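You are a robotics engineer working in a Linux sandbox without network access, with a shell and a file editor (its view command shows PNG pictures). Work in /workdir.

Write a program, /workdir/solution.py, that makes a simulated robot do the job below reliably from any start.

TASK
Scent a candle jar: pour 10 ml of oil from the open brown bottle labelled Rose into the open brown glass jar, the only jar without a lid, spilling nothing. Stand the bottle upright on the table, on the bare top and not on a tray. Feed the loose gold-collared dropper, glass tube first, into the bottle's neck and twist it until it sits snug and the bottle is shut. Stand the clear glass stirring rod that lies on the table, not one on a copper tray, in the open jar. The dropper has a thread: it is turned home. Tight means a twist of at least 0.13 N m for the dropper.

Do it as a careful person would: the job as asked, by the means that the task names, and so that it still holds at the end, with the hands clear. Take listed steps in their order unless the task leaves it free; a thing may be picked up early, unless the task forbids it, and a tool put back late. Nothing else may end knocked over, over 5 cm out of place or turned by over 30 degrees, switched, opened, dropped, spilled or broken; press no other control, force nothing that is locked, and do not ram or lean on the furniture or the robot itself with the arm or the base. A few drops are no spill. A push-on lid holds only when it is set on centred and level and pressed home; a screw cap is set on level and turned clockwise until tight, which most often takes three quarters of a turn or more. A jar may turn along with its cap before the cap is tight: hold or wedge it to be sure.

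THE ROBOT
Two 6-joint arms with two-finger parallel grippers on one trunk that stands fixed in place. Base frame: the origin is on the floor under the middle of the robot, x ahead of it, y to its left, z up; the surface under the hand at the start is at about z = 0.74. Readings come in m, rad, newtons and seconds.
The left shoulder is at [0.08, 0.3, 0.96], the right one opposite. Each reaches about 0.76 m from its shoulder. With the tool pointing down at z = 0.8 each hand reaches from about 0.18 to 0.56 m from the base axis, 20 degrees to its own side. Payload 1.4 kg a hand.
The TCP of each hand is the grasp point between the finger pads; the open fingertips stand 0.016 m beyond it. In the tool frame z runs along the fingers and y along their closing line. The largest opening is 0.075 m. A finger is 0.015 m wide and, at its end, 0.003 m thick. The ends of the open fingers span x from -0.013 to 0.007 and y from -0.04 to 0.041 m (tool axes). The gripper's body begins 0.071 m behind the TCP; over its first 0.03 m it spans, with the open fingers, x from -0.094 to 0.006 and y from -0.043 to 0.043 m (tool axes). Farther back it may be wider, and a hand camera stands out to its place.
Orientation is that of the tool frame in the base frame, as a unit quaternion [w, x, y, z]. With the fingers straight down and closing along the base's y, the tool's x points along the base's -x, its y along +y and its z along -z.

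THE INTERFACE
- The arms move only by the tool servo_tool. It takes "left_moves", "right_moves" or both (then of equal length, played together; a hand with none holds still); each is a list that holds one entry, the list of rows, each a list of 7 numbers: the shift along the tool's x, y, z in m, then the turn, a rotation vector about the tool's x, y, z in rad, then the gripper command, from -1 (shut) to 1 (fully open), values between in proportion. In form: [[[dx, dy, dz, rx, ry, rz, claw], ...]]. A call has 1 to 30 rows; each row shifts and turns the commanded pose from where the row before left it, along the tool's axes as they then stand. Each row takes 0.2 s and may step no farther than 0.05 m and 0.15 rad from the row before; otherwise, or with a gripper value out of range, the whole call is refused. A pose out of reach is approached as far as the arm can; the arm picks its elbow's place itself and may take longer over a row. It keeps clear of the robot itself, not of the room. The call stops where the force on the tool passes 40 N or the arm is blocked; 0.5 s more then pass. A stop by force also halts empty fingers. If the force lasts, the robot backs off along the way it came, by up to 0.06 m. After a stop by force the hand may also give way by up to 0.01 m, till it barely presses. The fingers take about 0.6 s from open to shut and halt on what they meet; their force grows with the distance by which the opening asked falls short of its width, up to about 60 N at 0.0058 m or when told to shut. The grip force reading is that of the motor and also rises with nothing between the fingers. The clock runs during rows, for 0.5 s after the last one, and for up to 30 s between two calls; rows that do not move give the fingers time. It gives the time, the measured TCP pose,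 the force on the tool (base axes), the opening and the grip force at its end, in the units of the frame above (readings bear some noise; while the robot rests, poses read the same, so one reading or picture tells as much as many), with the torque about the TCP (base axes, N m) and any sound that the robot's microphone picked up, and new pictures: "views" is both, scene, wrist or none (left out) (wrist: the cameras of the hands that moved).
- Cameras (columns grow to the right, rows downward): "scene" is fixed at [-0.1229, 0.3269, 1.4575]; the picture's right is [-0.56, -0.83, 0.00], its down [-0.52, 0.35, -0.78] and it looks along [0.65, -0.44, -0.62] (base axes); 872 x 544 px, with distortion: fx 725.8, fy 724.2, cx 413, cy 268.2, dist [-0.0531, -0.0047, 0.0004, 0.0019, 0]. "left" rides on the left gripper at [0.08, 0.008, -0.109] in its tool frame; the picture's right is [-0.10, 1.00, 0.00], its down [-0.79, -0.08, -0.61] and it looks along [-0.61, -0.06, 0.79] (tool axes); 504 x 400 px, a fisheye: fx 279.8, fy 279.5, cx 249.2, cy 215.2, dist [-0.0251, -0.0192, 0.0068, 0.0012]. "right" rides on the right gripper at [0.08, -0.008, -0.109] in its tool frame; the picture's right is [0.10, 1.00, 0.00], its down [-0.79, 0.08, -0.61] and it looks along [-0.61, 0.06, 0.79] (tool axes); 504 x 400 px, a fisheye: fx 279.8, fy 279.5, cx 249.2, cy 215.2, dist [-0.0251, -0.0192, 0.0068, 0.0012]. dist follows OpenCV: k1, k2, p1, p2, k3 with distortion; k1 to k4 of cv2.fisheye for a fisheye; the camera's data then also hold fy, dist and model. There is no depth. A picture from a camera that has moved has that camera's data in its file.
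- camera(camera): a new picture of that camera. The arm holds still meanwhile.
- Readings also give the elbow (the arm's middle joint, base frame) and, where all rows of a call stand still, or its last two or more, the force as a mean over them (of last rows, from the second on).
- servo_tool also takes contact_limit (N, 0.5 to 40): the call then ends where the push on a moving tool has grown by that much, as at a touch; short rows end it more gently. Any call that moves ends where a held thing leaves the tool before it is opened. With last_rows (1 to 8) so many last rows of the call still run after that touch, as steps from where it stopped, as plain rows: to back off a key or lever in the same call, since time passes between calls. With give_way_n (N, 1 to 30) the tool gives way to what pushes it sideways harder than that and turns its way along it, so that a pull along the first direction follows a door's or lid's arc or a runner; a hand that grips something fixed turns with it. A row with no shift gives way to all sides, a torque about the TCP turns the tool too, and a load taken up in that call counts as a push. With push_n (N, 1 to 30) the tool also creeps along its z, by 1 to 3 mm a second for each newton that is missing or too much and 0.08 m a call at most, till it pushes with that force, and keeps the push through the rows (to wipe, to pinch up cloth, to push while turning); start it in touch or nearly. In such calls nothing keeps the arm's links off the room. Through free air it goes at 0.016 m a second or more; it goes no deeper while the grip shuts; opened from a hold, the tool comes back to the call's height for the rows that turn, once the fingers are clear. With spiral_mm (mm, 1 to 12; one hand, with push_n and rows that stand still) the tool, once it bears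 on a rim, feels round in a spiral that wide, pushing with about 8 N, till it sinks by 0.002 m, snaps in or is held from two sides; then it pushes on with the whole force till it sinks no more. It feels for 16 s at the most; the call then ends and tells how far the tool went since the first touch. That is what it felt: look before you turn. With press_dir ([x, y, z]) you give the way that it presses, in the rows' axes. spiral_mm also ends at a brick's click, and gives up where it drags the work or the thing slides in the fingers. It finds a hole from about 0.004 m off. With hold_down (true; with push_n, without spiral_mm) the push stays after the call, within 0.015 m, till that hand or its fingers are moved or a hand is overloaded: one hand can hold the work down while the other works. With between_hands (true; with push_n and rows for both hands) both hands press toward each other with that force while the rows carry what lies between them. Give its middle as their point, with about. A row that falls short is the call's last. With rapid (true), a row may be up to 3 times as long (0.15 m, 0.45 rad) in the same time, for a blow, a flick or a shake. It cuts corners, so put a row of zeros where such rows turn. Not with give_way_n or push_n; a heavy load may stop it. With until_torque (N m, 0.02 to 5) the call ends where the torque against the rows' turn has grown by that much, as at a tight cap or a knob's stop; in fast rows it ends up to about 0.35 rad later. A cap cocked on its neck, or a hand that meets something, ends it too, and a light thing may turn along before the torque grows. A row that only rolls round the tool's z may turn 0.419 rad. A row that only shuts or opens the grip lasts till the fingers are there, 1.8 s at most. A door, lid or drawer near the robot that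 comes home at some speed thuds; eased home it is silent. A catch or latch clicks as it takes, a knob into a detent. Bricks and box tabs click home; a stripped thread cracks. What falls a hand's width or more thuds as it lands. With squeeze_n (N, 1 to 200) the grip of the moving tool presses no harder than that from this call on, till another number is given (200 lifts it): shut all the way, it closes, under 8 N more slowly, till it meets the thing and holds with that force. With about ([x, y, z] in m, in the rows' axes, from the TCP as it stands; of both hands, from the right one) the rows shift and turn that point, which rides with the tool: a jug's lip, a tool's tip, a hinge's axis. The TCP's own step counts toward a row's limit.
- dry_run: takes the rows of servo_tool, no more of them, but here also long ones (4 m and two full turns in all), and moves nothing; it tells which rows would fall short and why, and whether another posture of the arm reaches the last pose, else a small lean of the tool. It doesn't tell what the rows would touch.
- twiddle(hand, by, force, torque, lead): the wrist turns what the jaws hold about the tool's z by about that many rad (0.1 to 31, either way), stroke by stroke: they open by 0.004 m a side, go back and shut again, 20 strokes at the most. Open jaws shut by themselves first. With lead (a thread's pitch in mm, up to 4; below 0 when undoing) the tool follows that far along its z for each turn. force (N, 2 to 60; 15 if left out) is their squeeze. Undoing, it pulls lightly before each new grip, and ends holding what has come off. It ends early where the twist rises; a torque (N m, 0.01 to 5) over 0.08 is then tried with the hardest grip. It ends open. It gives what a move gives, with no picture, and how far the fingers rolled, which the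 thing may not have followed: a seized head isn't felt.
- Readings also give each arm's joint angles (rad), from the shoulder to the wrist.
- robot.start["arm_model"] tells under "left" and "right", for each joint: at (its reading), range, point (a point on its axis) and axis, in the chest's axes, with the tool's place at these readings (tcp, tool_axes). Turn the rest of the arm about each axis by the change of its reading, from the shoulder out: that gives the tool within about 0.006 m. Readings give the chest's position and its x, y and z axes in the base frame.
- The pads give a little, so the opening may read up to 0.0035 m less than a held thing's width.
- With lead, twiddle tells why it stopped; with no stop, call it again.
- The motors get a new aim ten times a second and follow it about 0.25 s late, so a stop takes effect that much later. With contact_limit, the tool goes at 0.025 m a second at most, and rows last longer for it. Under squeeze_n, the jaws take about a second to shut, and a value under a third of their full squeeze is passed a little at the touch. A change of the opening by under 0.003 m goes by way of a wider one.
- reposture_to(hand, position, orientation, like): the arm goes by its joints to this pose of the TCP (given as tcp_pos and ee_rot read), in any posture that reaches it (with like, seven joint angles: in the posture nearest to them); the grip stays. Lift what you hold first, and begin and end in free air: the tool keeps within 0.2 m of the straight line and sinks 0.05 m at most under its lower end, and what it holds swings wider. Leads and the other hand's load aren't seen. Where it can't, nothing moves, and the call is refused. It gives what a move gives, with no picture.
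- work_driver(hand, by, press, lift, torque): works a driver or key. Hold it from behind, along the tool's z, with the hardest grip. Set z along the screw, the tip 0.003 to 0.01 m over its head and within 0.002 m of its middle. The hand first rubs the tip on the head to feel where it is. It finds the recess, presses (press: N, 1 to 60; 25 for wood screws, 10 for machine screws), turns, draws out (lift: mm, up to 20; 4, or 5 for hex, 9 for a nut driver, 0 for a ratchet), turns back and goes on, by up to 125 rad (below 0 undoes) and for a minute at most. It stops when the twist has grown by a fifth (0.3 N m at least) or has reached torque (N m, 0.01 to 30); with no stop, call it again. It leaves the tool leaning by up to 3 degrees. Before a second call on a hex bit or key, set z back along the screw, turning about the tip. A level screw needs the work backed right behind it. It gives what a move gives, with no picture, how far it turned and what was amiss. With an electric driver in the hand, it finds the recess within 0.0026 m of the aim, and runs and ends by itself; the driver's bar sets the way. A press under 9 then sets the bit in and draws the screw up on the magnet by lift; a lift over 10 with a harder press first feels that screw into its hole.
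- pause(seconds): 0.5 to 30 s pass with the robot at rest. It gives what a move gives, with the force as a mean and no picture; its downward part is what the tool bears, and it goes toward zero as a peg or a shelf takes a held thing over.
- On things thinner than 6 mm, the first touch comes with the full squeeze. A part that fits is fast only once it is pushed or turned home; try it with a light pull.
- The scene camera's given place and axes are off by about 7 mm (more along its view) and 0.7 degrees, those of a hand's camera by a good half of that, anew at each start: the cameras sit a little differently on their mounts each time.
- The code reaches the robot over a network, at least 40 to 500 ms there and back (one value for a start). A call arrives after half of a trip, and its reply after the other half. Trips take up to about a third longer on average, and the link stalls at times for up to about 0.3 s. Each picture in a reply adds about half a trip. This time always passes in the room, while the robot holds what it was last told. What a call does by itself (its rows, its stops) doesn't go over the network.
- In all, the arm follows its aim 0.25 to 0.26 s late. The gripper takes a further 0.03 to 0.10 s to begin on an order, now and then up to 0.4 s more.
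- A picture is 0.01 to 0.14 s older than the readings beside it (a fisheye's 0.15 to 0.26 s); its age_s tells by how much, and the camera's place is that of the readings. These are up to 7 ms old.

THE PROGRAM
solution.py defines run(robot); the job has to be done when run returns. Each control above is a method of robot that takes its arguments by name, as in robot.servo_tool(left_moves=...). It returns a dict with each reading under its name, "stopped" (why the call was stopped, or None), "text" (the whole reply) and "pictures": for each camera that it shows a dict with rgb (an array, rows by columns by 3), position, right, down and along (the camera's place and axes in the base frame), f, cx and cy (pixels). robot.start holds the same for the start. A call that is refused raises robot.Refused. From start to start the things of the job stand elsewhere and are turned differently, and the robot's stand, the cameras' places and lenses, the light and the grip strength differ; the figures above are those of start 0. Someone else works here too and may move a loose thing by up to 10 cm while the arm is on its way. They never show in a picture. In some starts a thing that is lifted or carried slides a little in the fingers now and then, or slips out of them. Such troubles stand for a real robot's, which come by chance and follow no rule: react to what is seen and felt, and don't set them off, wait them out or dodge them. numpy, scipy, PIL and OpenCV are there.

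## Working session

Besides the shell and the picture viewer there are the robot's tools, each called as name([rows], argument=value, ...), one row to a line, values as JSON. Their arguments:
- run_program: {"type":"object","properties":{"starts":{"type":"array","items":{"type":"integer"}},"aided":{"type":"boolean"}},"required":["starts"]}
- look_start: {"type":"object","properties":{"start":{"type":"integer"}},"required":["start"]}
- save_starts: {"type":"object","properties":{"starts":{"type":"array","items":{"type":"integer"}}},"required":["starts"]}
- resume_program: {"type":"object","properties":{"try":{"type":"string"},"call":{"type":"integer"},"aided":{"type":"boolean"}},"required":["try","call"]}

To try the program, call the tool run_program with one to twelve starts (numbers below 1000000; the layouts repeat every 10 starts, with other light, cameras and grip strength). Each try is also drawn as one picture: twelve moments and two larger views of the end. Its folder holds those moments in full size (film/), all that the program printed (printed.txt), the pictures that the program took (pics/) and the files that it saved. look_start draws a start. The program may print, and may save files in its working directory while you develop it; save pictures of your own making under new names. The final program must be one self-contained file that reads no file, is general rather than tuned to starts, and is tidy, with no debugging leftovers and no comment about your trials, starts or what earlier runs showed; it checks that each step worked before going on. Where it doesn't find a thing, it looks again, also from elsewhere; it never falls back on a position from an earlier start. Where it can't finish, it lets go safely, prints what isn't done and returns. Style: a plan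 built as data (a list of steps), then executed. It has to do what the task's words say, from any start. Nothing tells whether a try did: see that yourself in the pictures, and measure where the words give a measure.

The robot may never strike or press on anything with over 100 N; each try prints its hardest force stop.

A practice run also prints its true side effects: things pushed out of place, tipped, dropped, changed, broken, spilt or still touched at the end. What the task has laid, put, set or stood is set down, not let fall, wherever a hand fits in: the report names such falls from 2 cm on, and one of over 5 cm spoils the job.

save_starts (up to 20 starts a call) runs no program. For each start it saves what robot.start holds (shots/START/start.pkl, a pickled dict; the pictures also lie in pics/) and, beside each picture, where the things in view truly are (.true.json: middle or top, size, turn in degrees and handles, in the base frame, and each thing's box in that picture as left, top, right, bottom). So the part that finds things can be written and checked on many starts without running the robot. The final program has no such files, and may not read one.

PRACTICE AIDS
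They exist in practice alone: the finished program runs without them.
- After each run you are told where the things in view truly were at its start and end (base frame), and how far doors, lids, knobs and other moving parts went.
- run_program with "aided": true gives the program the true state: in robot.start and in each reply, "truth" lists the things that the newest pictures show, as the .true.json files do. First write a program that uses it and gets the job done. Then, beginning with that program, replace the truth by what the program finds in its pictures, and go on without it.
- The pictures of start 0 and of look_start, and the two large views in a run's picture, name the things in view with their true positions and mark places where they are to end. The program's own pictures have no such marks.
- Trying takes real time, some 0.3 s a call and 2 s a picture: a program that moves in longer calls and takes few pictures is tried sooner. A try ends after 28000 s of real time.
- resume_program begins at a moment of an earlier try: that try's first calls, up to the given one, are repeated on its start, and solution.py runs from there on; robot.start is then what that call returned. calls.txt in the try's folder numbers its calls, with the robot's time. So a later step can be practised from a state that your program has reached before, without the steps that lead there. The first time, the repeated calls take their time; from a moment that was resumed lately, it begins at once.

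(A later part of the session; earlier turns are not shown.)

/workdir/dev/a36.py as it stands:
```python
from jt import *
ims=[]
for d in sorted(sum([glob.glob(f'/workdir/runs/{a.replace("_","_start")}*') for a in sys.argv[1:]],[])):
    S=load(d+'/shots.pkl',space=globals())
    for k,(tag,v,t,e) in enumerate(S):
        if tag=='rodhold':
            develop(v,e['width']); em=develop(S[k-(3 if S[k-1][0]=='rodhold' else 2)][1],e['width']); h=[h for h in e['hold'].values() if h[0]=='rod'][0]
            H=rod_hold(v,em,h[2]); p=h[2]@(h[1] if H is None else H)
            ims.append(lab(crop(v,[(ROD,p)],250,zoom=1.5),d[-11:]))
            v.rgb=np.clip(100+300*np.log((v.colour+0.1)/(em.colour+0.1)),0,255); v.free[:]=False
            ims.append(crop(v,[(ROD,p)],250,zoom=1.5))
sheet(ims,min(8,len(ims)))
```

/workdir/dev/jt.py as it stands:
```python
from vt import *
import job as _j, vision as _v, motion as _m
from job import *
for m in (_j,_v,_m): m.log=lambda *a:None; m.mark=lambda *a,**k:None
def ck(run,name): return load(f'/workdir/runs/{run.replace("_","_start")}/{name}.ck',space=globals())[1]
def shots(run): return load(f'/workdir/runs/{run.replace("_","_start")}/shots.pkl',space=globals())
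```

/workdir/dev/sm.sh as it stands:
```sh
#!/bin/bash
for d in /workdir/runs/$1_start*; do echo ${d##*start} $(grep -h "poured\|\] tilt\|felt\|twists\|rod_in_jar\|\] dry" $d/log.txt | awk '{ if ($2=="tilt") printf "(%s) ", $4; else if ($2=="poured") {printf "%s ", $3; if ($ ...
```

run_program(starts=[35,36,37,38,39,40,41,42,43,44], aided=true)

```text
start 35: the program ran to its end; ended at 621 s after 329 calls; force stops 0; side effects: none; picture: runs/048_start35/film.png
truly, at the start (base frame, m): dropper bottle middle [0.467, 0.117, 0.787], turned 78.0 degrees; candle jar middle [0.548, 0.095, 0.785], turned -50.0 degrees; white table top [0.53, 0.0, 0.74], turned -90.0 degrees; glass stirring rod middle [0.307, -0.096, 0.744], turned 90.0 degrees; scent wheel chart middle [0.468, 0.358, 0.74], its own corners [[0.531, 0.421, 0.74], [0.405, 0.421, 0.74], [0.405, 0.295, 0.74], [0.531, 0.295, 0.74]], 100% lying open; scent wheel chart middle [0.475, -0.367, 0.74], its own corners [[0.413, -0.303, 0.74], [0.411, -0.429, 0.741], [0.537, -0.431, 0.74], [0.539, -0.305, 0.74]], 100% lying open; fragrance sheet middle [0.539, -0.231, 0.74], its own corners [[0.645, -0.287, 0.74], [0.644, -0.173, 0.74], [0.432, -0.175, 0.74], [0.433, -0.289, 0.74]], 100% lying open; pen middle [0.545, -0.448, 0.744], turned -4.0 degrees; fragrance sheet middle [0.51, 0.489, 0.74], its own corners [[0.617, 0.434, 0.74], [0.615, 0.548, 0.74], [0.403, 0.545, 0.74], [0.405, 0.431, 0.741]], 100% lying open; pen middle [0.553, -0.484, 0.744], turned 1.0 degrees; dropper middle [0.354, 0.06, 0.751], turned -90.0 degrees; copper tray middle [0.533, 0.095, 0.747], turned -89.0 degrees; instruction card middle [0.54, -0.09, 0.74], turned -91.0 degrees; pen middle [0.561, -0.52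, 0.744], turned 6.0 degrees; wooden wick holder middle [0.529, 0.051, 0.743], turned 1.0 degrees; ink pad middle [0.679, -0.387, 0.745], turned -90.0 degrees
truly, at the end (base frame, m): dropper bottle middle [0.398, 0.227, 0.785], turned 72.0 degrees; candle jar middle [0.548, 0.095, 0.785], turned -51.0 degrees; white table top [0.53, 0.0, 0.74], turned -90.0 degrees; glass stirring rod middle [0.565, 0.105, 0.808], turned 39.0 degrees; dropper middle [0.398, 0.227, 0.801], turned 142.0 degrees; scent wheel chart middle [0.475, -0.367, 0.74], its own corners [[0.413, -0.303, 0.74], [0.411, -0.429, 0.741], [0.537, -0.431, 0.74], [0.539, -0.305, 0.74]], 100% lying open; scent wheel chart middle [0.468, 0.358, 0.74], its own corners [[0.531, 0.421, 0.74], [0.405, 0.421, 0.74], [0.405, 0.295, 0.74], [0.531, 0.295, 0.74]], 100% lying open; fragrance sheet middle [0.51, 0.489, 0.74], its own corners [[0.617, 0.434, 0.74], [0.615, 0.548, 0.74], [0.403, 0.545, 0.74], [0.405, 0.431, 0.741]], 100% lying open; pen middle [0.545, -0.448, 0.744], turned -4.0 degrees; pen middle [0.553, -0.484, 0.744], turned 1.0 degrees; pen middle [0.561, -0.52, 0.744], turned 6.0 degrees; fragrance sheet middle [0.539, -0.231, 0.74], its own corners [[0.645, -0.287, 0.74], [0.644, -0.173, 0.74], [0.432, -0.175, 0.74], [0.433, -0.289, 0.74]], 100% lying open; instruction card middle [0.525, 0.625, 0.74], turned -88.0 degrees; kitchen scale tare button middle [0.474, -0.715, 0.759], slid to -0.0 (shut 0.0, open 0.002); kitchen scale middle [0.56, -0.66, 0.749], turned -90.0 degrees; ink pad middle [0.679, -0.387, 0.745], turned -90.0 degrees
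truly, parts that move: ink pad's lid turns from 0 (shut) to 180 (open) degrees: 180 at the start, 180 to 180 on the way, 180 at the end; unit button slides from 0 (shut) to 1 (open) mm: -0 at the start, -0 to -0 on the way, -0 at the end; hold button slides from 0 (shut) to 1 (open) mm: -0 at the start, -0 to -0 on the way, -0 at the end; power button slides from 0 (shut) to 1 (open) mm: -0 at the start, -0 to -0 on the way, -0 at the end; kitchen scale tare button slides from 0 (shut) to 2 (open) mm: -0 at the start, -0 to -0 on the way, -0 at the end
The job is done.

start 36: the program ran to its end; ended at 821 s after 390 calls; force stops 0; side effects: none; picture: runs/048_start36/film.png
truly, at the start (base frame, m): dropper bottle middle [0.465, 0.13, 0.787], turned -90.0 degrees; candle jar middle [0.548, 0.095, 0.785], turned -50.0 degrees; white table top [0.53, 0.0, 0.74], turned -90.0 degrees; glass stirring rod middle [0.271, -0.198, 0.744], turned 156.0 degrees; scent wheel chart middle [0.468, 0.358, 0.74], its own corners [[0.531, 0.421, 0.74], [0.405, 0.421, 0.74], [0.405, 0.295, 0.74], [0.531, 0.295, 0.74]], 100% lying open; scent wheel chart middle [0.475, -0.367, 0.74], its own corners [[0.413, -0.303, 0.74], [0.411, -0.429, 0.741], [0.537, -0.431, 0.74], [0.539, -0.305, 0.74]], 100% lying open; fragrance sheet middle [0.539, -0.231, 0.74], its own corners [[0.645, -0.287, 0.74], [0.644, -0.173, 0.74], [0.432, -0.175, 0.74], [0.433, -0.289, 0.74]], 100% lying open; pen middle [0.545, -0.448, 0.744], turned -4.0 degrees; fragrance sheet middle [0.51, 0.489, 0.74], its own corners [[0.617, 0.434, 0.74], [0.615, 0.548, 0.74], [0.403, 0.545, 0.74], [0.405, 0.431, 0.741]], 100% lying open; pen middle [0.553, -0.484, 0.744], turned 1.0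 degrees; dropper middle [0.354, 0.06, 0.751], turned -90.0 degrees; copper tray middle [0.533, 0.095, 0.747], turned -89.0 degrees; instruction card middle [0.54, -0.09, 0.74], turned -91.0 degrees; pen middle [0.561, -0.52, 0.744], turned 6.0 degrees; wooden wick holder middle [0.529, 0.051, 0.743], turned 1.0 degrees; hold button middle [0.447, -0.004, 0.758], slid to -0.0 (shut 0.0, open 0.001)
truly, at the end (base frame, m): dropper bottle middle [0.387, 0.233, 0.785], turned -77.0 degrees; candle jar middle [0.548, 0.095, 0.785], turned -50.0 degrees; white table top [0.53, 0.0, 0.74], turned -90.0 degrees; glass stirring rod middle [0.564, 0.107, 0.808], turned -141.0 degrees; dropper middle [0.387, 0.233, 0.801], turned 138.0 degrees; scent wheel chart middle [0.468, 0.358, 0.74], its own corners [[0.531, 0.421, 0.74], [0.405, 0.421, 0.74], [0.405, 0.295, 0.74], [0.531, 0.295, 0.74]], 100% lying open; scent wheel chart middle [0.475, -0.367, 0.74], its own corners [[0.413, -0.303, 0.74], [0.411, -0.429, 0.741], [0.537, -0.431, 0.74], [0.539, -0.305, 0.74]], 100% lying open; fragrance sheet middle [0.51, 0.489, 0.74], its own corners [[0.617, 0.434, 0.74], [0.615, 0.548, 0.74], [0.403, 0.545, 0.74], [0.405, 0.431, 0.741]], 100% lying open; pen middle [0.545, -0.448, 0.744], turned -4.0 degrees; pen middle [0.553, -0.484, 0.744], turned 1.0 degrees; pen middle [0.561, -0.52, 0.744], turned 6.0 degrees; instruction card middle [0.525, 0.625, 0.74], turned -88.0 degrees; fragrance sheet middle [0.539, -0.231, 0.74], its own corners [[0.645, -0.287, 0.74], [0.644, -0.173, 0.74], [0.432, -0.175, 0.74], [0.433, -0.289, 0.74]], 100% lying open; kitchen scale tare button middle [0.474, -0.715, 0.759], slid to -0.0 (shut 0.0, open 0.002); kitchen scale middle [0.56, -0.66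, 0.749], turned -90.0 degrees; ink pad middle [0.679, -0.387, 0.745], turned -90.0 degrees
truly, parts that move: hold button slides from 0 (shut) to 1 (open) mm: -0 at the start, -0 to -0 on the way, -0 at the end; ink pad's lid turns from 0 (shut) to 180 (open) degrees: 180 at the start, 180 to 180 on the way, 180 at the end; unit button slides from 0 (shut) to 1 (open) mm: -0 at the start, -0 to -0 on the way, -0 at the end; power button slides from 0 (shut) to 1 (open) mm: -0 at the start, -0 to -0 on the way, -0 at the end; kitchen scale tare button slides from 0 (shut) to 2 (open) mm: -0 at the start, -0 to -0 on the way, -0 at the end
While trying to pour 10 ml of oil into the jar: the bottle has slid in the fingers.
The job is done.

start 37: the program ran to its end; ended at 615 s after 322 calls; force stops 0; side effects: none; picture: runs/048_start37/film.png
truly, at the start (base frame, m): dropper bottle middle [0.466, 0.103, 0.787], turned -71.0 degrees; candle jar middle [0.548, 0.095, 0.785], turned -50.0 degrees; white table top [0.53, 0.0, 0.74], turned -90.0 degrees; glass stirring rod middle [0.354, -0.055, 0.744], turned -58.0 degrees; scent wheel chart middle [0.468, 0.358, 0.74], its own corners [[0.531, 0.421, 0.74], [0.405, 0.421, 0.74], [0.405, 0.295, 0.74], [0.531, 0.295, 0.74]], 100% lying open; scent wheel chart middle [0.475, -0.367, 0.74], its own corners [[0.413, -0.303, 0.74], [0.411, -0.429, 0.741], [0.537, -0.431, 0.74], [0.539, -0.305, 0.74]], 100% lying open; fragrance sheet middle [0.539, -0.231, 0.74], its own corners [[0.645, -0.287, 0.74], [0.644, -0.173, 0.74], [0.432, -0.175, 0.74], [0.433, -0.289, 0.74]], 100% lying open; pen middle [0.545, -0.448, 0.744], turned -4.0 degrees; fragrance sheet middle [0.51, 0.489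, 0.74], its own corners [[0.617, 0.434, 0.74], [0.615, 0.548, 0.74], [0.403, 0.545, 0.74], [0.405, 0.431, 0.741]], 100% lying open; pen middle [0.553, -0.484, 0.744], turned 1.0 degrees; dropper middle [0.354, 0.06, 0.751], turned -90.0 degrees; copper tray middle [0.533, 0.095, 0.747], turned -89.0 degrees; instruction card middle [0.54, -0.09, 0.74], turned -91.0 degrees; pen middle [0.561, -0.52, 0.744], turned 6.0 degrees; wooden wick holder middle [0.529, 0.051, 0.743], turned 1.0 degrees; unit button middle [0.447, 0.006, 0.758], slid to -0.0 (shut 0.0, open 0.001)
truly, at the end (base frame, m): dropper bottle middle [0.367, 0.239, 0.785], turned -73.0 degrees; candle jar middle [0.549, 0.096, 0.785], turned -50.0 degrees; white table top [0.53, 0.0, 0.74], turned -90.0 degrees; glass stirring rod middle [0.563, 0.108, 0.807], turned -142.0 degrees; dropper middle [0.367, 0.239, 0.801], turned 130.0 degrees; scent wheel chart middle [0.468, 0.358, 0.74], its own corners [[0.531, 0.421, 0.74], [0.405, 0.421, 0.74], [0.405, 0.295, 0.74], [0.531, 0.295, 0.74]], 100% lying open; scent wheel chart middle [0.475, -0.367, 0.74], its own corners [[0.413, -0.303, 0.74], [0.411, -0.429, 0.741], [0.537, -0.431, 0.74], [0.539, -0.305, 0.74]], 100% lying open; fragrance sheet middle [0.51, 0.489, 0.74], its own corners [[0.617, 0.434, 0.74], [0.615, 0.548, 0.74], [0.403, 0.545, 0.74], [0.405, 0.431, 0.741]], 100% lying open; pen middle [0.545, -0.448, 0.744], turned -4.0 degrees; pen middle [0.553, -0.484, 0.744], turned 1.0 degrees; pen middle [0.561, -0.52, 0.744], turned 6.0 degrees; instruction card middle [0.525, 0.625, 0.74], turned -88.0 degrees; fragrance sheet middle [0.539, -0.231, 0.74], its own corners [[0.645, -0.287, 0.74], [0.644, -0.173, 0.74], [0.432, -0.175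, 0.74], [0.433, -0.289, 0.74]], 100% lying open; kitchen scale tare button middle [0.474, -0.715, 0.759], slid to -0.0 (shut 0.0, open 0.002); kitchen scale middle [0.56, -0.66, 0.749], turned -90.0 degrees; ink pad middle [0.679, -0.387, 0.745], turned -90.0 degrees
truly, parts that move: unit button slides from 0 (shut) to 1 (open) mm: -0 at the start, -0 to -0 on the way, -0 at the end; ink pad's lid turns from 0 (shut) to 180 (open) degrees: 180 at the start, 180 to 180 on the way, 180 at the end; hold button slides from 0 (shut) to 1 (open) mm: -0 at the start, -0 to -0 on the way, -0 at the end; power button slides from 0 (shut) to 1 (open) mm: -0 at the start, -0 to -0 on the way, -0 at the end; kitchen scale tare button slides from 0 (shut) to 2 (open) mm: -0 at the start, -0 to -0 on the way, -0 at the end
The job is done.

start 38: the program ran to its end; ended at 648 s after 332 calls; force stops 0; side effects: none; picture: runs/048_start38/film.png
truly, at the start (base frame, m): dropper bottle middle [0.47, 0.07, 0.787], turned -20.0 degrees; candle jar middle [0.548, 0.045, 0.785], turned -50.0 degrees; white table top [0.53, -0.05, 0.74], turned -90.0 degrees; glass stirring rod middle [0.321, -0.087, 0.744], turned -99.0 degrees; scent wheel chart middle [0.468, 0.308, 0.74], its own corners [[0.531, 0.371, 0.74], [0.405, 0.371, 0.74], [0.405, 0.245, 0.74], [0.531, 0.245, 0.74]], 100% lying open; scent wheel chart middle [0.475, -0.417, 0.74], its own corners [[0.413, -0.353, 0.74], [0.411, -0.479, 0.741], [0.537, -0.481, 0.74], [0.539, -0.355, 0.74]], 100% lying open; fragrance sheet middle [0.539, -0.281, 0.74], its own corners [[0.645, -0.337, 0.74], [0.644, -0.223, 0.74], [0.432, -0.225, 0.74], [0.433, -0.339, 0.74]], 100% lying open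; fragrance sheet middle [0.51, 0.439, 0.74], its own corners [[0.617, 0.384, 0.74], [0.615, 0.498, 0.74], [0.403, 0.495, 0.74], [0.405, 0.381, 0.741]], 100% lying open; instruction card middle [0.54, -0.14, 0.74], turned -91.0 degrees; hold button middle [0.447, -0.054, 0.758], slid to -0.0 (shut 0.0, open 0.001); pen middle [0.545, -0.498, 0.744], turned -4.0 degrees; power button middle [0.437, -0.049, 0.758], slid to -0.0 (shut 0.0, open 0.001); unit button middle [0.447, -0.044, 0.758], slid to -0.0 (shut 0.0, open 0.001); probe thermometer middle [0.532, -0.046, 0.749], turned 2.0 degrees; pen middle [0.553, -0.534, 0.744], turned 1.0 degrees; copper tray middle [0.533, 0.045, 0.747], turned -89.0 degrees
truly, at the end (base frame, m): dropper bottle middle [0.392, 0.182, 0.785], turned -37.0 degrees; candle jar middle [0.549, 0.046, 0.785], turned -50.0 degrees; white table top [0.53, -0.05, 0.74], turned -90.0 degrees; glass stirring rod middle [0.565, 0.055, 0.807], turned -145.0 degrees; scent wheel chart middle [0.475, -0.417, 0.74], its own corners [[0.413, -0.353, 0.74], [0.411, -0.479, 0.741], [0.537, -0.481, 0.74], [0.539, -0.355, 0.74]], 100% lying open; scent wheel chart middle [0.468, 0.308, 0.74], its own corners [[0.531, 0.371, 0.74], [0.405, 0.371, 0.74], [0.405, 0.245, 0.74], [0.531, 0.245, 0.74]], 100% lying open; dropper middle [0.392, 0.182, 0.801], turned 138.0 degrees; fragrance sheet middle [0.51, 0.439, 0.74], its own corners [[0.617, 0.384, 0.74], [0.615, 0.498, 0.74], [0.403, 0.495, 0.74], [0.405, 0.381, 0.741]], 100% lying open; pen middle [0.545, -0.498, 0.744], turned -4.0 degrees; pen middle [0.553, -0.534, 0.744], turned 1.0 degrees; instruction card middle [0.525, 0.575, 0.74], turned -88.0 degrees; fragrance sheet middle [0.539,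 -0.281, 0.74], its own corners [[0.645, -0.337, 0.74], [0.644, -0.223, 0.74], [0.432, -0.225, 0.74], [0.433, -0.339, 0.74]], 100% lying open; pen middle [0.561, -0.57, 0.744], turned 6.0 degrees; probe thermometer middle [0.521, 0.686, 0.749], turned -1.0 degrees; instruction card middle [0.54, -0.14, 0.74], turned -91.0 degrees; ink pad middle [0.679, -0.437, 0.745], turned -90.0 degrees
truly, parts that move: hold button slides from 0 (shut) to 1 (open) mm: -0 at the start, -0 to -0 on the way, -0 at the end; power button slides from 0 (shut) to 1 (open) mm: -0 at the start, -0 to -0 on the way, -0 at the end; unit button slides from 0 (shut) to 1 (open) mm: -0 at the start, -0 to -0 on the way, -0 at the end
The job is done.

start 39: the program ran to its end; ended at 669 s after 341 calls; force stops 0; side effects: none; picture: runs/048_start39/film.png
truly, at the start (base frame, m): dropper bottle middle [0.465, 0.13, 0.787], turned -90.0 degrees; candle jar middle [0.548, 0.095, 0.785], turned -50.0 degrees; white table top [0.53, 0.0, 0.74], turned -90.0 degrees; glass stirring rod middle [0.328, -0.023, 0.744], turned 149.0 degrees; scent wheel chart middle [0.468, 0.358, 0.74], its own corners [[0.531, 0.421, 0.74], [0.405, 0.421, 0.74], [0.405, 0.295, 0.74], [0.531, 0.295, 0.74]], 100% lying open; scent wheel chart middle [0.475, -0.367, 0.74], its own corners [[0.413, -0.303, 0.74], [0.411, -0.429, 0.741], [0.537, -0.431, 0.74], [0.539, -0.305, 0.74]], 100% lying open; fragrance sheet middle [0.539, -0.231, 0.74], its own corners [[0.645, -0.287, 0.74], [0.644, -0.173, 0.74], [0.432, -0.175, 0.74], [0.433, -0.289, 0.74]], 100% lying open; pen middle [0.545, -0.448, 0.744], turned -4.0 degrees; fragrance sheet middle [0.51, 0.489, 0.74], its own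 corners [[0.617, 0.434, 0.74], [0.615, 0.548, 0.74], [0.403, 0.545, 0.74], [0.405, 0.431, 0.741]], 100% lying open; pen middle [0.553, -0.484, 0.744], turned 1.0 degrees; dropper middle [0.354, 0.06, 0.751], turned -90.0 degrees; copper tray middle [0.533, 0.095, 0.747], turned -89.0 degrees; instruction card middle [0.54, -0.09, 0.74], turned -91.0 degrees; pen middle [0.561, -0.52, 0.744], turned 6.0 degrees; wooden wick holder middle [0.529, 0.051, 0.743], turned 1.0 degrees; unit button middle [0.447, 0.006, 0.758], slid to -0.0 (shut 0.0, open 0.001)
truly, at the end (base frame, m): dropper bottle middle [0.387, 0.233, 0.785], turned -93.0 degrees; candle jar middle [0.548, 0.095, 0.785], turned -50.0 degrees; white table top [0.53, 0.0, 0.74], turned -90.0 degrees; glass stirring rod middle [0.564, 0.107, 0.808], turned -140.0 degrees; dropper middle [0.387, 0.233, 0.801], turned 136.0 degrees; scent wheel chart middle [0.468, 0.358, 0.74], its own corners [[0.531, 0.421, 0.74], [0.405, 0.421, 0.74], [0.405, 0.295, 0.74], [0.531, 0.295, 0.74]], 100% lying open; scent wheel chart middle [0.475, -0.367, 0.74], its own corners [[0.413, -0.303, 0.74], [0.411, -0.429, 0.741], [0.537, -0.431, 0.74], [0.539, -0.305, 0.74]], 100% lying open; fragrance sheet middle [0.51, 0.489, 0.74], its own corners [[0.617, 0.434, 0.74], [0.615, 0.548, 0.74], [0.403, 0.545, 0.74], [0.405, 0.431, 0.741]], 100% lying open; pen middle [0.545, -0.448, 0.744], turned -4.0 degrees; pen middle [0.553, -0.484, 0.744], turned 1.0 degrees; pen middle [0.561, -0.52, 0.744], turned 6.0 degrees; fragrance sheet middle [0.539, -0.231, 0.74], its own corners [[0.645, -0.287, 0.74], [0.644, -0.173, 0.74], [0.432, -0.175, 0.74], [0.433, -0.289, 0.74]], 100% lying open; instruction card middle [0.525,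 0.625, 0.74], turned -88.0 degrees; kitchen scale tare button middle [0.474, -0.715, 0.759], slid to -0.0 (shut 0.0, open 0.002); kitchen scale middle [0.56, -0.66, 0.749], turned -90.0 degrees; probe thermometer middle [0.521, 0.736, 0.749], turned -1.0 degrees
truly, parts that move: unit button slides from 0 (shut) to 1 (open) mm: -0 at the start, -0 to -0 on the way, -0 at the end; ink pad's lid turns from 0 (shut) to 180 (open) degrees: 180 at the start, 180 to 180 on the way, 180 at the end; power button slides from 0 (shut) to 1 (open) mm: -0 at the start, -0 to -0 on the way, -0 at the end; hold button slides from 0 (shut) to 1 (open) mm: -0 at the start, -0 to -0 on the way, -0 at the end; kitchen scale tare button slides from 0 (shut) to 2 (open) mm: -0 at the start, -0 to -0 on the way, -0 at the end
The job is done.

start 40: the program ran to its end; ended at 708 s after 326 calls; force stops 0; side effects: none; picture: runs/048_start40/film.png
truly, at the start (base frame, m): dropper bottle middle [0.465, 0.13, 0.787], turned -90.0 degrees; candle jar middle [0.548, 0.095, 0.785], turned -50.0 degrees; white table top [0.53, 0.0, 0.74], turned -90.0 degrees; glass stirring rod middle [0.32, -0.029, 0.744], turned -119.0 degrees; scent wheel chart middle [0.468, 0.358, 0.74], its own corners [[0.531, 0.421, 0.74], [0.405, 0.421, 0.74], [0.405, 0.295, 0.74], [0.531, 0.295, 0.74]], 100% lying open; scent wheel chart middle [0.475, -0.367, 0.74], its own corners [[0.413, -0.303, 0.74], [0.411, -0.429, 0.741], [0.537, -0.431, 0.74], [0.539, -0.305, 0.74]], 100% lying open; fragrance sheet middle [0.539, -0.231, 0.74], its own corners [[0.645, -0.287, 0.74], [0.644, -0.173, 0.74], [0.432, -0.175, 0.74], [0.433, -0.289, 0.74]], 100% lying open; pen middle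 [0.545, -0.448, 0.744], turned -4.0 degrees; fragrance sheet middle [0.51, 0.489, 0.74], its own corners [[0.617, 0.434, 0.74], [0.615, 0.548, 0.74], [0.403, 0.545, 0.74], [0.405, 0.431, 0.741]], 100% lying open; pen middle [0.553, -0.484, 0.744], turned 1.0 degrees; copper tray middle [0.533, 0.095, 0.747], turned -89.0 degrees; dropper middle [0.354, 0.06, 0.751], turned -90.0 degrees; instruction card middle [0.54, -0.09, 0.74], turned -91.0 degrees; pen middle [0.561, -0.52, 0.744], turned 6.0 degrees; wooden wick holder middle [0.529, 0.051, 0.743], turned 1.0 degrees; ink pad middle [0.679, -0.387, 0.745], turned -90.0 degrees
truly, at the end (base frame, m): dropper bottle middle [0.373, 0.236, 0.785], turned -93.0 degrees; candle jar middle [0.548, 0.095, 0.785], turned -50.0 degrees; white table top [0.53, 0.0, 0.74], turned -90.0 degrees; glass stirring rod middle [0.566, 0.088, 0.807], turned 157.0 degrees; dropper middle [0.373, 0.236, 0.801], turned 178.0 degrees; scent wheel chart middle [0.468, 0.358, 0.74], its own corners [[0.531, 0.421, 0.74], [0.405, 0.421, 0.74], [0.405, 0.295, 0.74], [0.531, 0.295, 0.74]], 100% lying open; scent wheel chart middle [0.475, -0.367, 0.74], its own corners [[0.413, -0.303, 0.74], [0.411, -0.429, 0.741], [0.537, -0.431, 0.74], [0.539, -0.305, 0.74]], 100% lying open; fragrance sheet middle [0.51, 0.489, 0.74], its own corners [[0.617, 0.434, 0.74], [0.615, 0.548, 0.74], [0.403, 0.545, 0.74], [0.405, 0.431, 0.741]], 100% lying open; pen middle [0.545, -0.448, 0.744], turned -4.0 degrees; pen middle [0.553, -0.484, 0.744], turned 1.0 degrees; pen middle [0.561, -0.52, 0.744], turned 6.0 degrees; fragrance sheet middle [0.539, -0.231, 0.74], its own corners [[0.645, -0.287, 0.74], [0.644, -0.173, 0.74], [0.432, -0.175, 0.74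], [0.433, -0.289, 0.74]], 100% lying open; instruction card middle [0.525, 0.625, 0.74], turned -88.0 degrees; kitchen scale middle [0.56, -0.66, 0.749], turned -90.0 degrees; probe thermometer middle [0.521, 0.736, 0.749], turned -1.0 degrees; ink pad middle [0.679, -0.387, 0.745], turned -90.0 degrees
truly, parts that move: ink pad's lid turns from 0 (shut) to 180 (open) degrees: 180 at the start, 180 to 180 on the way, 180 at the end; unit button slides from 0 (shut) to 1 (open) mm: -0 at the start, -0 to -0 on the way, -0 at the end; hold button slides from 0 (shut) to 1 (open) mm: -0 at the start, -0 to -0 on the way, -0 at the end; power button slides from 0 (shut) to 1 (open) mm: -0 at the start, -0 to -0 on the way, -0 at the end
The job is done.

start 41: the program ran to its end; ended at 768 s after 363 calls; force stops 0; side effects: none; picture: runs/048_start41/film.png
truly, at the start (base frame, m): dropper bottle middle [0.466, 0.192, 0.787], turned -90.0 degrees; candle jar middle [0.548, 0.195, 0.785], turned -50.0 degrees; white table top [0.53, 0.1, 0.74], turned -90.0 degrees; glass stirring rod middle [0.379, -0.063, 0.744], turned -123.0 degrees; scent wheel chart middle [0.475, -0.267, 0.74], its own corners [[0.413, -0.203, 0.74], [0.411, -0.329, 0.741], [0.537, -0.331, 0.74], [0.539, -0.205, 0.74]], 100% lying open; dropper middle [0.354, 0.16, 0.751], turned -90.0 degrees; pen middle [0.545, -0.348, 0.744], turned -4.0 degrees; copper tray middle [0.533, 0.195, 0.747], turned -89.0 degrees; pen middle [0.553, -0.384, 0.744], turned 1.0 degrees; scent wheel chart middle [0.468, 0.458, 0.74], its own corners [[0.531, 0.521, 0.74], [0.405, 0.521, 0.74], [0.405, 0.395, 0.74], [0.531, 0.395, 0.74]], 100% lying open; unit button middle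 [0.447, 0.106, 0.758], slid to -0.0 (shut 0.0, open 0.001); power button middle [0.437, 0.101, 0.758], slid to -0.0 (shut 0.0, open 0.001); pen middle [0.561, -0.42, 0.744], turned 6.0 degrees; wooden wick holder middle [0.529, 0.151, 0.743], turned 1.0 degrees; hold button middle [0.447, 0.096, 0.758], slid to -0.0 (shut 0.0, open 0.001); probe thermometer middle [0.532, 0.104, 0.749], turned 2.0 degrees
truly, at the end (base frame, m): dropper bottle middle [0.374, 0.256, 0.785], turned -101.0 degrees; candle jar middle [0.547, 0.194, 0.785], turned -50.0 degrees; white table top [0.53, 0.1, 0.74], turned -90.0 degrees; glass stirring rod middle [0.547, 0.213, 0.807], turned -84.0 degrees; dropper middle [0.374, 0.256, 0.801], turned -177.0 degrees; scent wheel chart middle [0.468, 0.458, 0.74], its own corners [[0.531, 0.521, 0.74], [0.405, 0.521, 0.74], [0.405, 0.395, 0.74], [0.531, 0.395, 0.74]], 100% lying open; scent wheel chart middle [0.475, -0.267, 0.74], its own corners [[0.413, -0.203, 0.74], [0.411, -0.329, 0.741], [0.537, -0.331, 0.74], [0.539, -0.205, 0.74]], 100% lying open; pen middle [0.553, -0.384, 0.744], turned 1.0 degrees; pen middle [0.545, -0.348, 0.744], turned -4.0 degrees; pen middle [0.561, -0.42, 0.744], turned 6.0 degrees; fragrance sheet middle [0.51, 0.589, 0.74], its own corners [[0.617, 0.534, 0.74], [0.615, 0.648, 0.74], [0.403, 0.645, 0.74], [0.405, 0.531, 0.741]], 100% lying open; kitchen scale middle [0.56, -0.56, 0.749], turned -90.0 degrees; copper tray middle [0.533, 0.195, 0.747], turned -89.0 degrees; unit button middle [0.447, 0.106, 0.758], slid to -0.0 (shut 0.0, open 0.001); power button middle [0.437, 0.101, 0.758], slid to -0.0 (shut 0.0, open 0.001); hold button middle [0.447, 0.096, 0.758], slid to -0.0 (shut 0.0, open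 0.001)
truly, parts that move: unit button slides from 0 (shut) to 1 (open) mm: -0 at the start, -0 to -0 on the way, -0 at the end; power button slides from 0 (shut) to 1 (open) mm: -0 at the start, -0 to -0 on the way, -0 at the end; hold button slides from 0 (shut) to 1 (open) mm: -0 at the start, -0 to -0 on the way, -0 at the end
While trying to stand the rod in the jar: the rod is not where it was.
The job is done.

start 42: the program ran to its end; ended at 730 s after 357 calls; force stops 0; side effects: none; picture: runs/048_start42/film.png
truly, at the start (base frame, m): dropper bottle middle [0.515, 0.23, 0.787], turned -90.0 degrees; candle jar middle [0.598, 0.195, 0.785], turned -50.0 degrees; white table top [0.58, 0.1, 0.74], turned -90.0 degrees; glass stirring rod middle [0.372, -0.031, 0.744], turned -111.0 degrees; dropper middle [0.404, 0.16, 0.751], turned -90.0 degrees; scent wheel chart middle [0.525, -0.267, 0.74], its own corners [[0.463, -0.203, 0.74], [0.461, -0.329, 0.741], [0.587, -0.331, 0.74], [0.589, -0.205, 0.74]], 100% lying open; pen middle [0.595, -0.348, 0.744], turned -4.0 degrees; scent wheel chart middle [0.518, 0.458, 0.74], its own corners [[0.581, 0.521, 0.74], [0.455, 0.521, 0.74], [0.455, 0.395, 0.74], [0.581, 0.395, 0.74]], 100% lying open; unit button middle [0.497, 0.106, 0.758], slid to -0.0 (shut 0.0, open 0.001); power button middle [0.487, 0.101, 0.758], slid to -0.0 (shut 0.0, open 0.001); copper tray middle [0.583, 0.195, 0.747], turned -89.0 degrees; hold button middle [0.497, 0.096, 0.758], slid to -0.0 (shut 0.0, open 0.001); pen middle [0.603, -0.384, 0.744], turned 1.0 degrees; probe thermometer middle [0.582, 0.104, 0.749], turned 2.0 degrees; wooden wick holder middle [0.579, 0.151, 0.743], turned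 1.0 degrees; pen middle [0.611, -0.42, 0.744], turned 6.0 degrees
truly, at the end (base frame, m): dropper bottle middle [0.334, 0.251, 0.785], turned -100.0 degrees; candle jar middle [0.598, 0.195, 0.785], turned -50.0 degrees; white table top [0.58, 0.1, 0.74], turned -90.0 degrees; glass stirring rod middle [0.617, 0.192, 0.808], turned 168.0 degrees; dropper middle [0.334, 0.251, 0.801], turned 148.0 degrees; scent wheel chart middle [0.518, 0.458, 0.74], its own corners [[0.581, 0.521, 0.74], [0.455, 0.521, 0.74], [0.455, 0.395, 0.74], [0.581, 0.395, 0.74]], 100% lying open; scent wheel chart middle [0.525, -0.267, 0.74], its own corners [[0.463, -0.203, 0.74], [0.461, -0.329, 0.741], [0.587, -0.331, 0.74], [0.589, -0.205, 0.74]], 100% lying open; kitchen scale tare button middle [0.524, -0.615, 0.759], slid to -0.0 (shut 0.0, open 0.002); pen middle [0.603, -0.384, 0.744], turned 1.0 degrees; pen middle [0.595, -0.348, 0.744], turned -4.0 degrees; pen middle [0.611, -0.42, 0.744], turned 6.0 degrees; fragrance sheet middle [0.56, 0.589, 0.74], its own corners [[0.667, 0.534, 0.74], [0.665, 0.648, 0.74], [0.453, 0.645, 0.74], [0.455, 0.531, 0.741]], 100% lying open; kitchen scale middle [0.61, -0.56, 0.749], turned -90.0 degrees; copper tray middle [0.583, 0.195, 0.747], turned -89.0 degrees; power button middle [0.487, 0.101, 0.758], slid to -0.0 (shut 0.0, open 0.001); unit button middle [0.497, 0.106, 0.758], slid to -0.0 (shut 0.0, open 0.001)
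truly, parts that move: unit button slides from 0 (shut) to 1 (open) mm: -0 at the start, -0 to -0 on the way, -0 at the end; power button slides from 0 (shut) to 1 (open) mm: -0 at the start, -0 to -0 on the way, -0 at the end; hold button slides from 0 (shut) to 1 (open) mm: -0 at the start, -0 to -0 on the way, -0 at the end; kitchen scale tare button slides from 0 (shut) to 2 (open) mm: -0 at the start, -0 to -0 on the way, -0 at the end
The job is done.

start 43: the program ran to its end; ended at 685 s after 368 calls; force stops 0; side effects: none; picture: runs/048_start43/film.png
truly, at the start (base frame, m): dropper bottle middle [0.518, 0.032, 0.787], turned -64.0 degrees; candle jar middle [0.598, 0.045, 0.785], turned -50.0 degrees; white table top [0.58, -0.05, 0.74], turned -90.0 degrees; glass stirring rod middle [0.402, -0.117, 0.744], turned 79.0 degrees; scent wheel chart middle [0.518, 0.308, 0.74], its own corners [[0.581, 0.371, 0.74], [0.455, 0.371, 0.74], [0.455, 0.245, 0.74], [0.581, 0.245, 0.74]], 100% lying open; scent wheel chart middle [0.525, -0.417, 0.74], its own corners [[0.463, -0.353, 0.74], [0.461, -0.479, 0.741], [0.587, -0.481, 0.74], [0.589, -0.355, 0.74]], 100% lying open; fragrance sheet middle [0.589, -0.281, 0.74], its own corners [[0.695, -0.337, 0.74], [0.694, -0.223, 0.74], [0.482, -0.225, 0.74], [0.483, -0.339, 0.74]], 100% lying open; fragrance sheet middle [0.56, 0.439, 0.74], its own corners [[0.667, 0.384, 0.74], [0.665, 0.498, 0.74], [0.453, 0.495, 0.74], [0.455, 0.381, 0.741]], 100% lying open; instruction card middle [0.59, -0.14, 0.74], turned -91.0 degrees; hold button middle [0.497, -0.054, 0.758], slid to -0.0 (shut 0.0, open 0.001); power button middle [0.487, -0.049, 0.758], slid to -0.0 (shut 0.0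, open 0.001); unit button middle [0.497, -0.044, 0.758], slid to -0.0 (shut 0.0, open 0.001); pen middle [0.595, -0.498, 0.744], turned -4.0 degrees; probe thermometer middle [0.582, -0.046, 0.749], turned 2.0 degrees; dropper middle [0.404, 0.01, 0.751], turned -90.0 degrees; pen middle [0.603, -0.534, 0.744], turned 1.0 degrees
truly, at the end (base frame, m): dropper bottle middle [0.363, 0.185, 0.785], turned -110.0 degrees; candle jar middle [0.598, 0.045, 0.785], turned -50.0 degrees; white table top [0.58, -0.05, 0.74], turned -90.0 degrees; glass stirring rod middle [0.615, 0.054, 0.807], turned 32.0 degrees; dropper middle [0.363, 0.185, 0.801], turned 179.0 degrees; scent wheel chart middle [0.525, -0.417, 0.74], its own corners [[0.463, -0.353, 0.74], [0.461, -0.479, 0.741], [0.587, -0.481, 0.74], [0.589, -0.355, 0.74]], 100% lying open; scent wheel chart middle [0.518, 0.308, 0.74], its own corners [[0.581, 0.371, 0.74], [0.455, 0.371, 0.74], [0.455, 0.245, 0.74], [0.581, 0.245, 0.74]], 100% lying open; fragrance sheet middle [0.56, 0.439, 0.74], its own corners [[0.667, 0.384, 0.74], [0.665, 0.498, 0.74], [0.453, 0.495, 0.74], [0.455, 0.381, 0.741]], 100% lying open; pen middle [0.595, -0.498, 0.744], turned -4.0 degrees; pen middle [0.603, -0.534, 0.744], turned 1.0 degrees; instruction card middle [0.575, 0.575, 0.74], turned -88.0 degrees; fragrance sheet middle [0.589, -0.281, 0.74], its own corners [[0.695, -0.337, 0.74], [0.694, -0.223, 0.74], [0.482, -0.225, 0.74], [0.483, -0.339, 0.74]], 100% lying open; pen middle [0.611, -0.57, 0.744], turned 6.0 degrees; kitchen scale tare button middle [0.524, -0.765, 0.759], slid to -0.0 (shut 0.0, open 0.002)
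truly, parts that move: hold button slides from 0 (shut) to 1 (open) mm: -0 at the start, -0 to -0 on the way, -0 at the end; power button slides from 0 (shut) to 1 (open) mm: -0 at the start, -0 to -0 on the way, -0 at the end; unit button slides from 0 (shut) to 1 (open) mm: -0 at the start, -0 to -0 on the way, -0 at the end; kitchen scale tare button slides from 0 (shut) to 2 (open) mm: -0 at the start, -0 to -0 on the way, -0 at the end
While trying to stand the rod in the jar: the rod has slipped out of the fingers.
The job is done.

start 44: the program ran to its end; ended at 616 s after 340 calls; force stops 0; side effects: none; picture: runs/048_start44/film.png
truly, at the start (base frame, m): dropper bottle middle [0.465, 0.13, 0.787], turned -90.0 degrees; candle jar middle [0.548, 0.095, 0.785], turned -50.0 degrees; white table top [0.53, 0.0, 0.74], turned -90.0 degrees; glass stirring rod middle [0.374, -0.172, 0.744], turned -115.0 degrees; scent wheel chart middle [0.468, 0.358, 0.74], its own corners [[0.531, 0.421, 0.74], [0.405, 0.421, 0.74], [0.405, 0.295, 0.74], [0.531, 0.295, 0.74]], 100% lying open; scent wheel chart middle [0.475, -0.367, 0.74], its own corners [[0.413, -0.303, 0.74], [0.411, -0.429, 0.741], [0.537, -0.431, 0.74], [0.539, -0.305, 0.74]], 100% lying open; fragrance sheet middle [0.539, -0.231, 0.74], its own corners [[0.645, -0.287, 0.74], [0.644, -0.173, 0.74], [0.432, -0.175, 0.74], [0.433, -0.289, 0.74]], 100% lying open; pen middle [0.545, -0.448, 0.744], turned -4.0 degrees; fragrance sheet middle [0.51, 0.489, 0.74], its own corners [[0.617, 0.434, 0.74], [0.615, 0.548, 0.74], [0.403, 0.545, 0.74], [0.405, 0.431, 0.741]], 100% lying open; pen middle [0.553, -0.484, 0.744], turned 1.0 degrees; dropper middle [0.354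, 0.06, 0.751], turned -90.0 degrees; copper tray middle [0.533, 0.095, 0.747], turned -89.0 degrees; instruction card middle [0.54, -0.09, 0.74], turned -91.0 degrees; pen middle [0.561, -0.52, 0.744], turned 6.0 degrees; wooden wick holder middle [0.529, 0.051, 0.743], turned 1.0 degrees; unit button middle [0.447, 0.006, 0.758], slid to -0.0 (shut 0.0, open 0.001)
truly, at the end (base frame, m): dropper bottle middle [0.393, 0.214, 0.785], turned -109.0 degrees; candle jar middle [0.548, 0.095, 0.785], turned -50.0 degrees; white table top [0.53, 0.0, 0.74], turned -90.0 degrees; glass stirring rod middle [0.562, 0.109, 0.808], turned -141.0 degrees; dropper middle [0.393, 0.214, 0.801], turned 173.0 degrees; scent wheel chart middle [0.468, 0.358, 0.74], its own corners [[0.531, 0.421, 0.74], [0.405, 0.421, 0.74], [0.405, 0.295, 0.74], [0.531, 0.295, 0.74]], 100% lying open; scent wheel chart middle [0.475, -0.367, 0.74], its own corners [[0.413, -0.303, 0.74], [0.411, -0.429, 0.741], [0.537, -0.431, 0.74], [0.539, -0.305, 0.74]], 100% lying open; fragrance sheet middle [0.51, 0.489, 0.74], its own corners [[0.617, 0.434, 0.74], [0.615, 0.548, 0.74], [0.403, 0.545, 0.74], [0.405, 0.431, 0.741]], 100% lying open; pen middle [0.545, -0.448, 0.744], turned -4.0 degrees; pen middle [0.553, -0.484, 0.744], turned 1.0 degrees; pen middle [0.561, -0.52, 0.744], turned 6.0 degrees; fragrance sheet middle [0.539, -0.231, 0.74], its own corners [[0.645, -0.287, 0.74], [0.644, -0.173, 0.74], [0.432, -0.175, 0.74], [0.433, -0.289, 0.74]], 100% lying open; instruction card middle [0.525, 0.625, 0.74], turned -88.0 degrees; kitchen scale tare button middle [0.474, -0.715, 0.759], slid to -0.0 (shut 0.0, open 0.002); kitchen scale middle [0.56, -0.66, 0.749], turned -90.0 degrees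; probe thermometer middle [0.521, 0.736, 0.749], turned -1.0 degrees
truly, parts that move: unit button slides from 0 (shut) to 1 (open) mm: -0 at the start, -0 to -0 on the way, -0 at the end; ink pad's lid turns from 0 (shut) to 180 (open) degrees: 180 at the start, 180 to 180 on the way, 180 at the end; hold button slides from 0 (shut) to 1 (open) mm: -0 at the start, -0 to -0 on the way, -0 at the end; power button slides from 0 (shut) to 1 (open) mm: -0 at the start, -0 to -0 on the way, -0 at the end; kitchen scale tare button slides from 0 (shut) to 2 (open) mm: -0 at the start, -0 to -0 on the way, -0 at the end
The job is done.
```

```bash
cd /workdir/dev; ./sm.sh 048 | cut -c1-230; for d in ../runs/048_start*; do echo ${d##*start} $(grep -h "rod_hold\|rod was\|pale\|TROUBLE" $d/log.txt | cut -d' ' -f2- | tr '\n' ' '); done; OMP_NUM_THREADS=1 python3 a36.py 048
```

```text
35 0 of 21.12 d15/0.79 (93.15) 5.385 d15/0.78 (94.86) 8.496 d15/0.77 (95.14) 9.812 felt 0.0881 tw 0.455] 403.2 rod_in_jar {'name':
36 0 of 21.12 d15/0.77 (93.15) 4.308 d15/0.74 (95.52) 8.137 d15/0.78 (95.86) 10.05 felt 0.08657 tw ] 403.2 rod_in_jar {'name':
37 0 of 21 d16/0.70 (93.22) 4.667 d15/0.73 (95.37) 8.017 d14/0.86 (95.84) 9.812 felt 0.08581 tw ] 388.8 rod_in_jar {'name':
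38 0 of 21.24 d14/0.67 (93.09) 5.624 d14/0.55 (94.65) 8.615 d14/0.68 (94.88) 10.05 felt 0.08569 tw ] 403.2 rod_in_jar {'name':
39 0 of 21.12 d15/0.78 (93.15) 4.188 d14/0.76 (95.59) 8.496 d15/0.82 (95.7) 9.812 felt 0.0866 tw ] 403.2 rod_in_jar {'name':
40 0 of 21.24 d15/0.78 (93.09) 4.667 d15/0.71 (95.23) 8.017 d15/0.87 (95.7) 10.05 felt 0.08684 tw ] 417.6 rod_in_jar {'name':
41 0 of 21 d16/0.71 (93.22) 4.906 d16/0.67 (95.22) 7.778 d17/0.81 (95.87) 9.692 felt 0.09855 felt 0.0859 tw ] 403.2 rod_in_jar {'name':
42 0 of 20.76 d15/0.79 (93.35) 4.188 d15/0.80 (95.8) 8.137 d15/0.82 (96.13) 9.573 felt 0.09821 felt 0.08572 tw ] 403.2 rod_in_jar {'name':
43 0 of 21.12 d14/0.63 (93.15) 4.906 d13/0.72 (95.15) 7.658 d11/0.79 (95.87) 8.974 d9/0.85 (96.2) 9.812 felt 0.08526 tw ] 403.2 rod_in_jar {'name':
44 0 of 21.12 d15/0.74 (93.15) 4.308 d15/0.72 (95.52) 8.137 d14/0.83 (95.86) 9.214 d13/0.82 (96.13) 9.932 felt 0.08605 tw 0.375] 432 rod_in_jar {'name':
35 rod_hold 34.4 11 11.5 102 rod was 11.79 tip moved [-0.2 -0.3 -1.7] rod_hold 53.23 14 10 119 rod was 11.5 tip moved [17.2 0. 3.3] pale 0.3507
36 TROUBLE the bottle has slid in the fingers rod_hold 44.04 14 10.5 99 rod was 16.4 tip moved [-1. -1.3 -5.7] rod_hold 54.71 13 10 103 rod was 10.5 tip moved [ 4.1 0. -1.2] pale 0.35
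37 rod_hold 24.51 8 14.5 106 rod was 11.99 tip moved [ 3.6 -0.6 2.3] rod_hold 54.7 11 12.5 118 rod was 14.5 tip moved [12.6 0. 2. ] pale 0.3628
38 rod_hold 46.05 11 12.5 105 rod was 10.18 tip moved [ 0.3 -1.7 2.6] rod_hold 42.41 8 14 120 rod was 12.5 tip moved [13.9 0. 3.3] pale 0.3178
39 rod_hold 47 15 10 103 rod was 11.59 tip moved [ 2.8 -1.1 0.8] rod_hold 57.31 13 11.5 106 rod was 10 tip moved [2.4 0. 1.2] pale 0.3671
40 rod_hold 59.85 13 13 105 rod was 11.12 tip moved [0.3 2.5 3.9] rod_hold 59.46 15 11.5 118 rod was 13 tip moved [13.3 0. 1.9] pale 0.3272
41 TROUBLE the rod is not where it was rod_hold 40.73 9 12 105 rod was 11.47 tip moved [ 2.6 -0.5 -0.8] rod_hold 51.77 13 8.5 107 rod was 12 tip moved [ 3.1 0. -2. ] pale 0.3604
42 rod_hold 56.51 14 10.5 102 rod was 10.61 tip moved [-1.6 0.1 2.2] rod_hold 55.5 14 11 106 rod was 10.5 tip moved [3.8 0. 1.6] pale 0.3628
43 TROUBLE the rod has slipped out of the fingers rod_hold 46.14 11 12.5 104 rod was 12.18 tip moved [ 2.6 -0.7 0.5] rod_hold 48.19 9 15.5 117 rod was 12.5 tip moved [11.2 0. 6.8] pale 0.3446
44 rod_hold 51.19 12 11 104 rod was 11.83 tip moved [ 3.1 0.4 -0.5] rod_hold 58.93 8 14 107 rod was 11 tip moved [1.7 0. 2. ] pale 0.3625
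```

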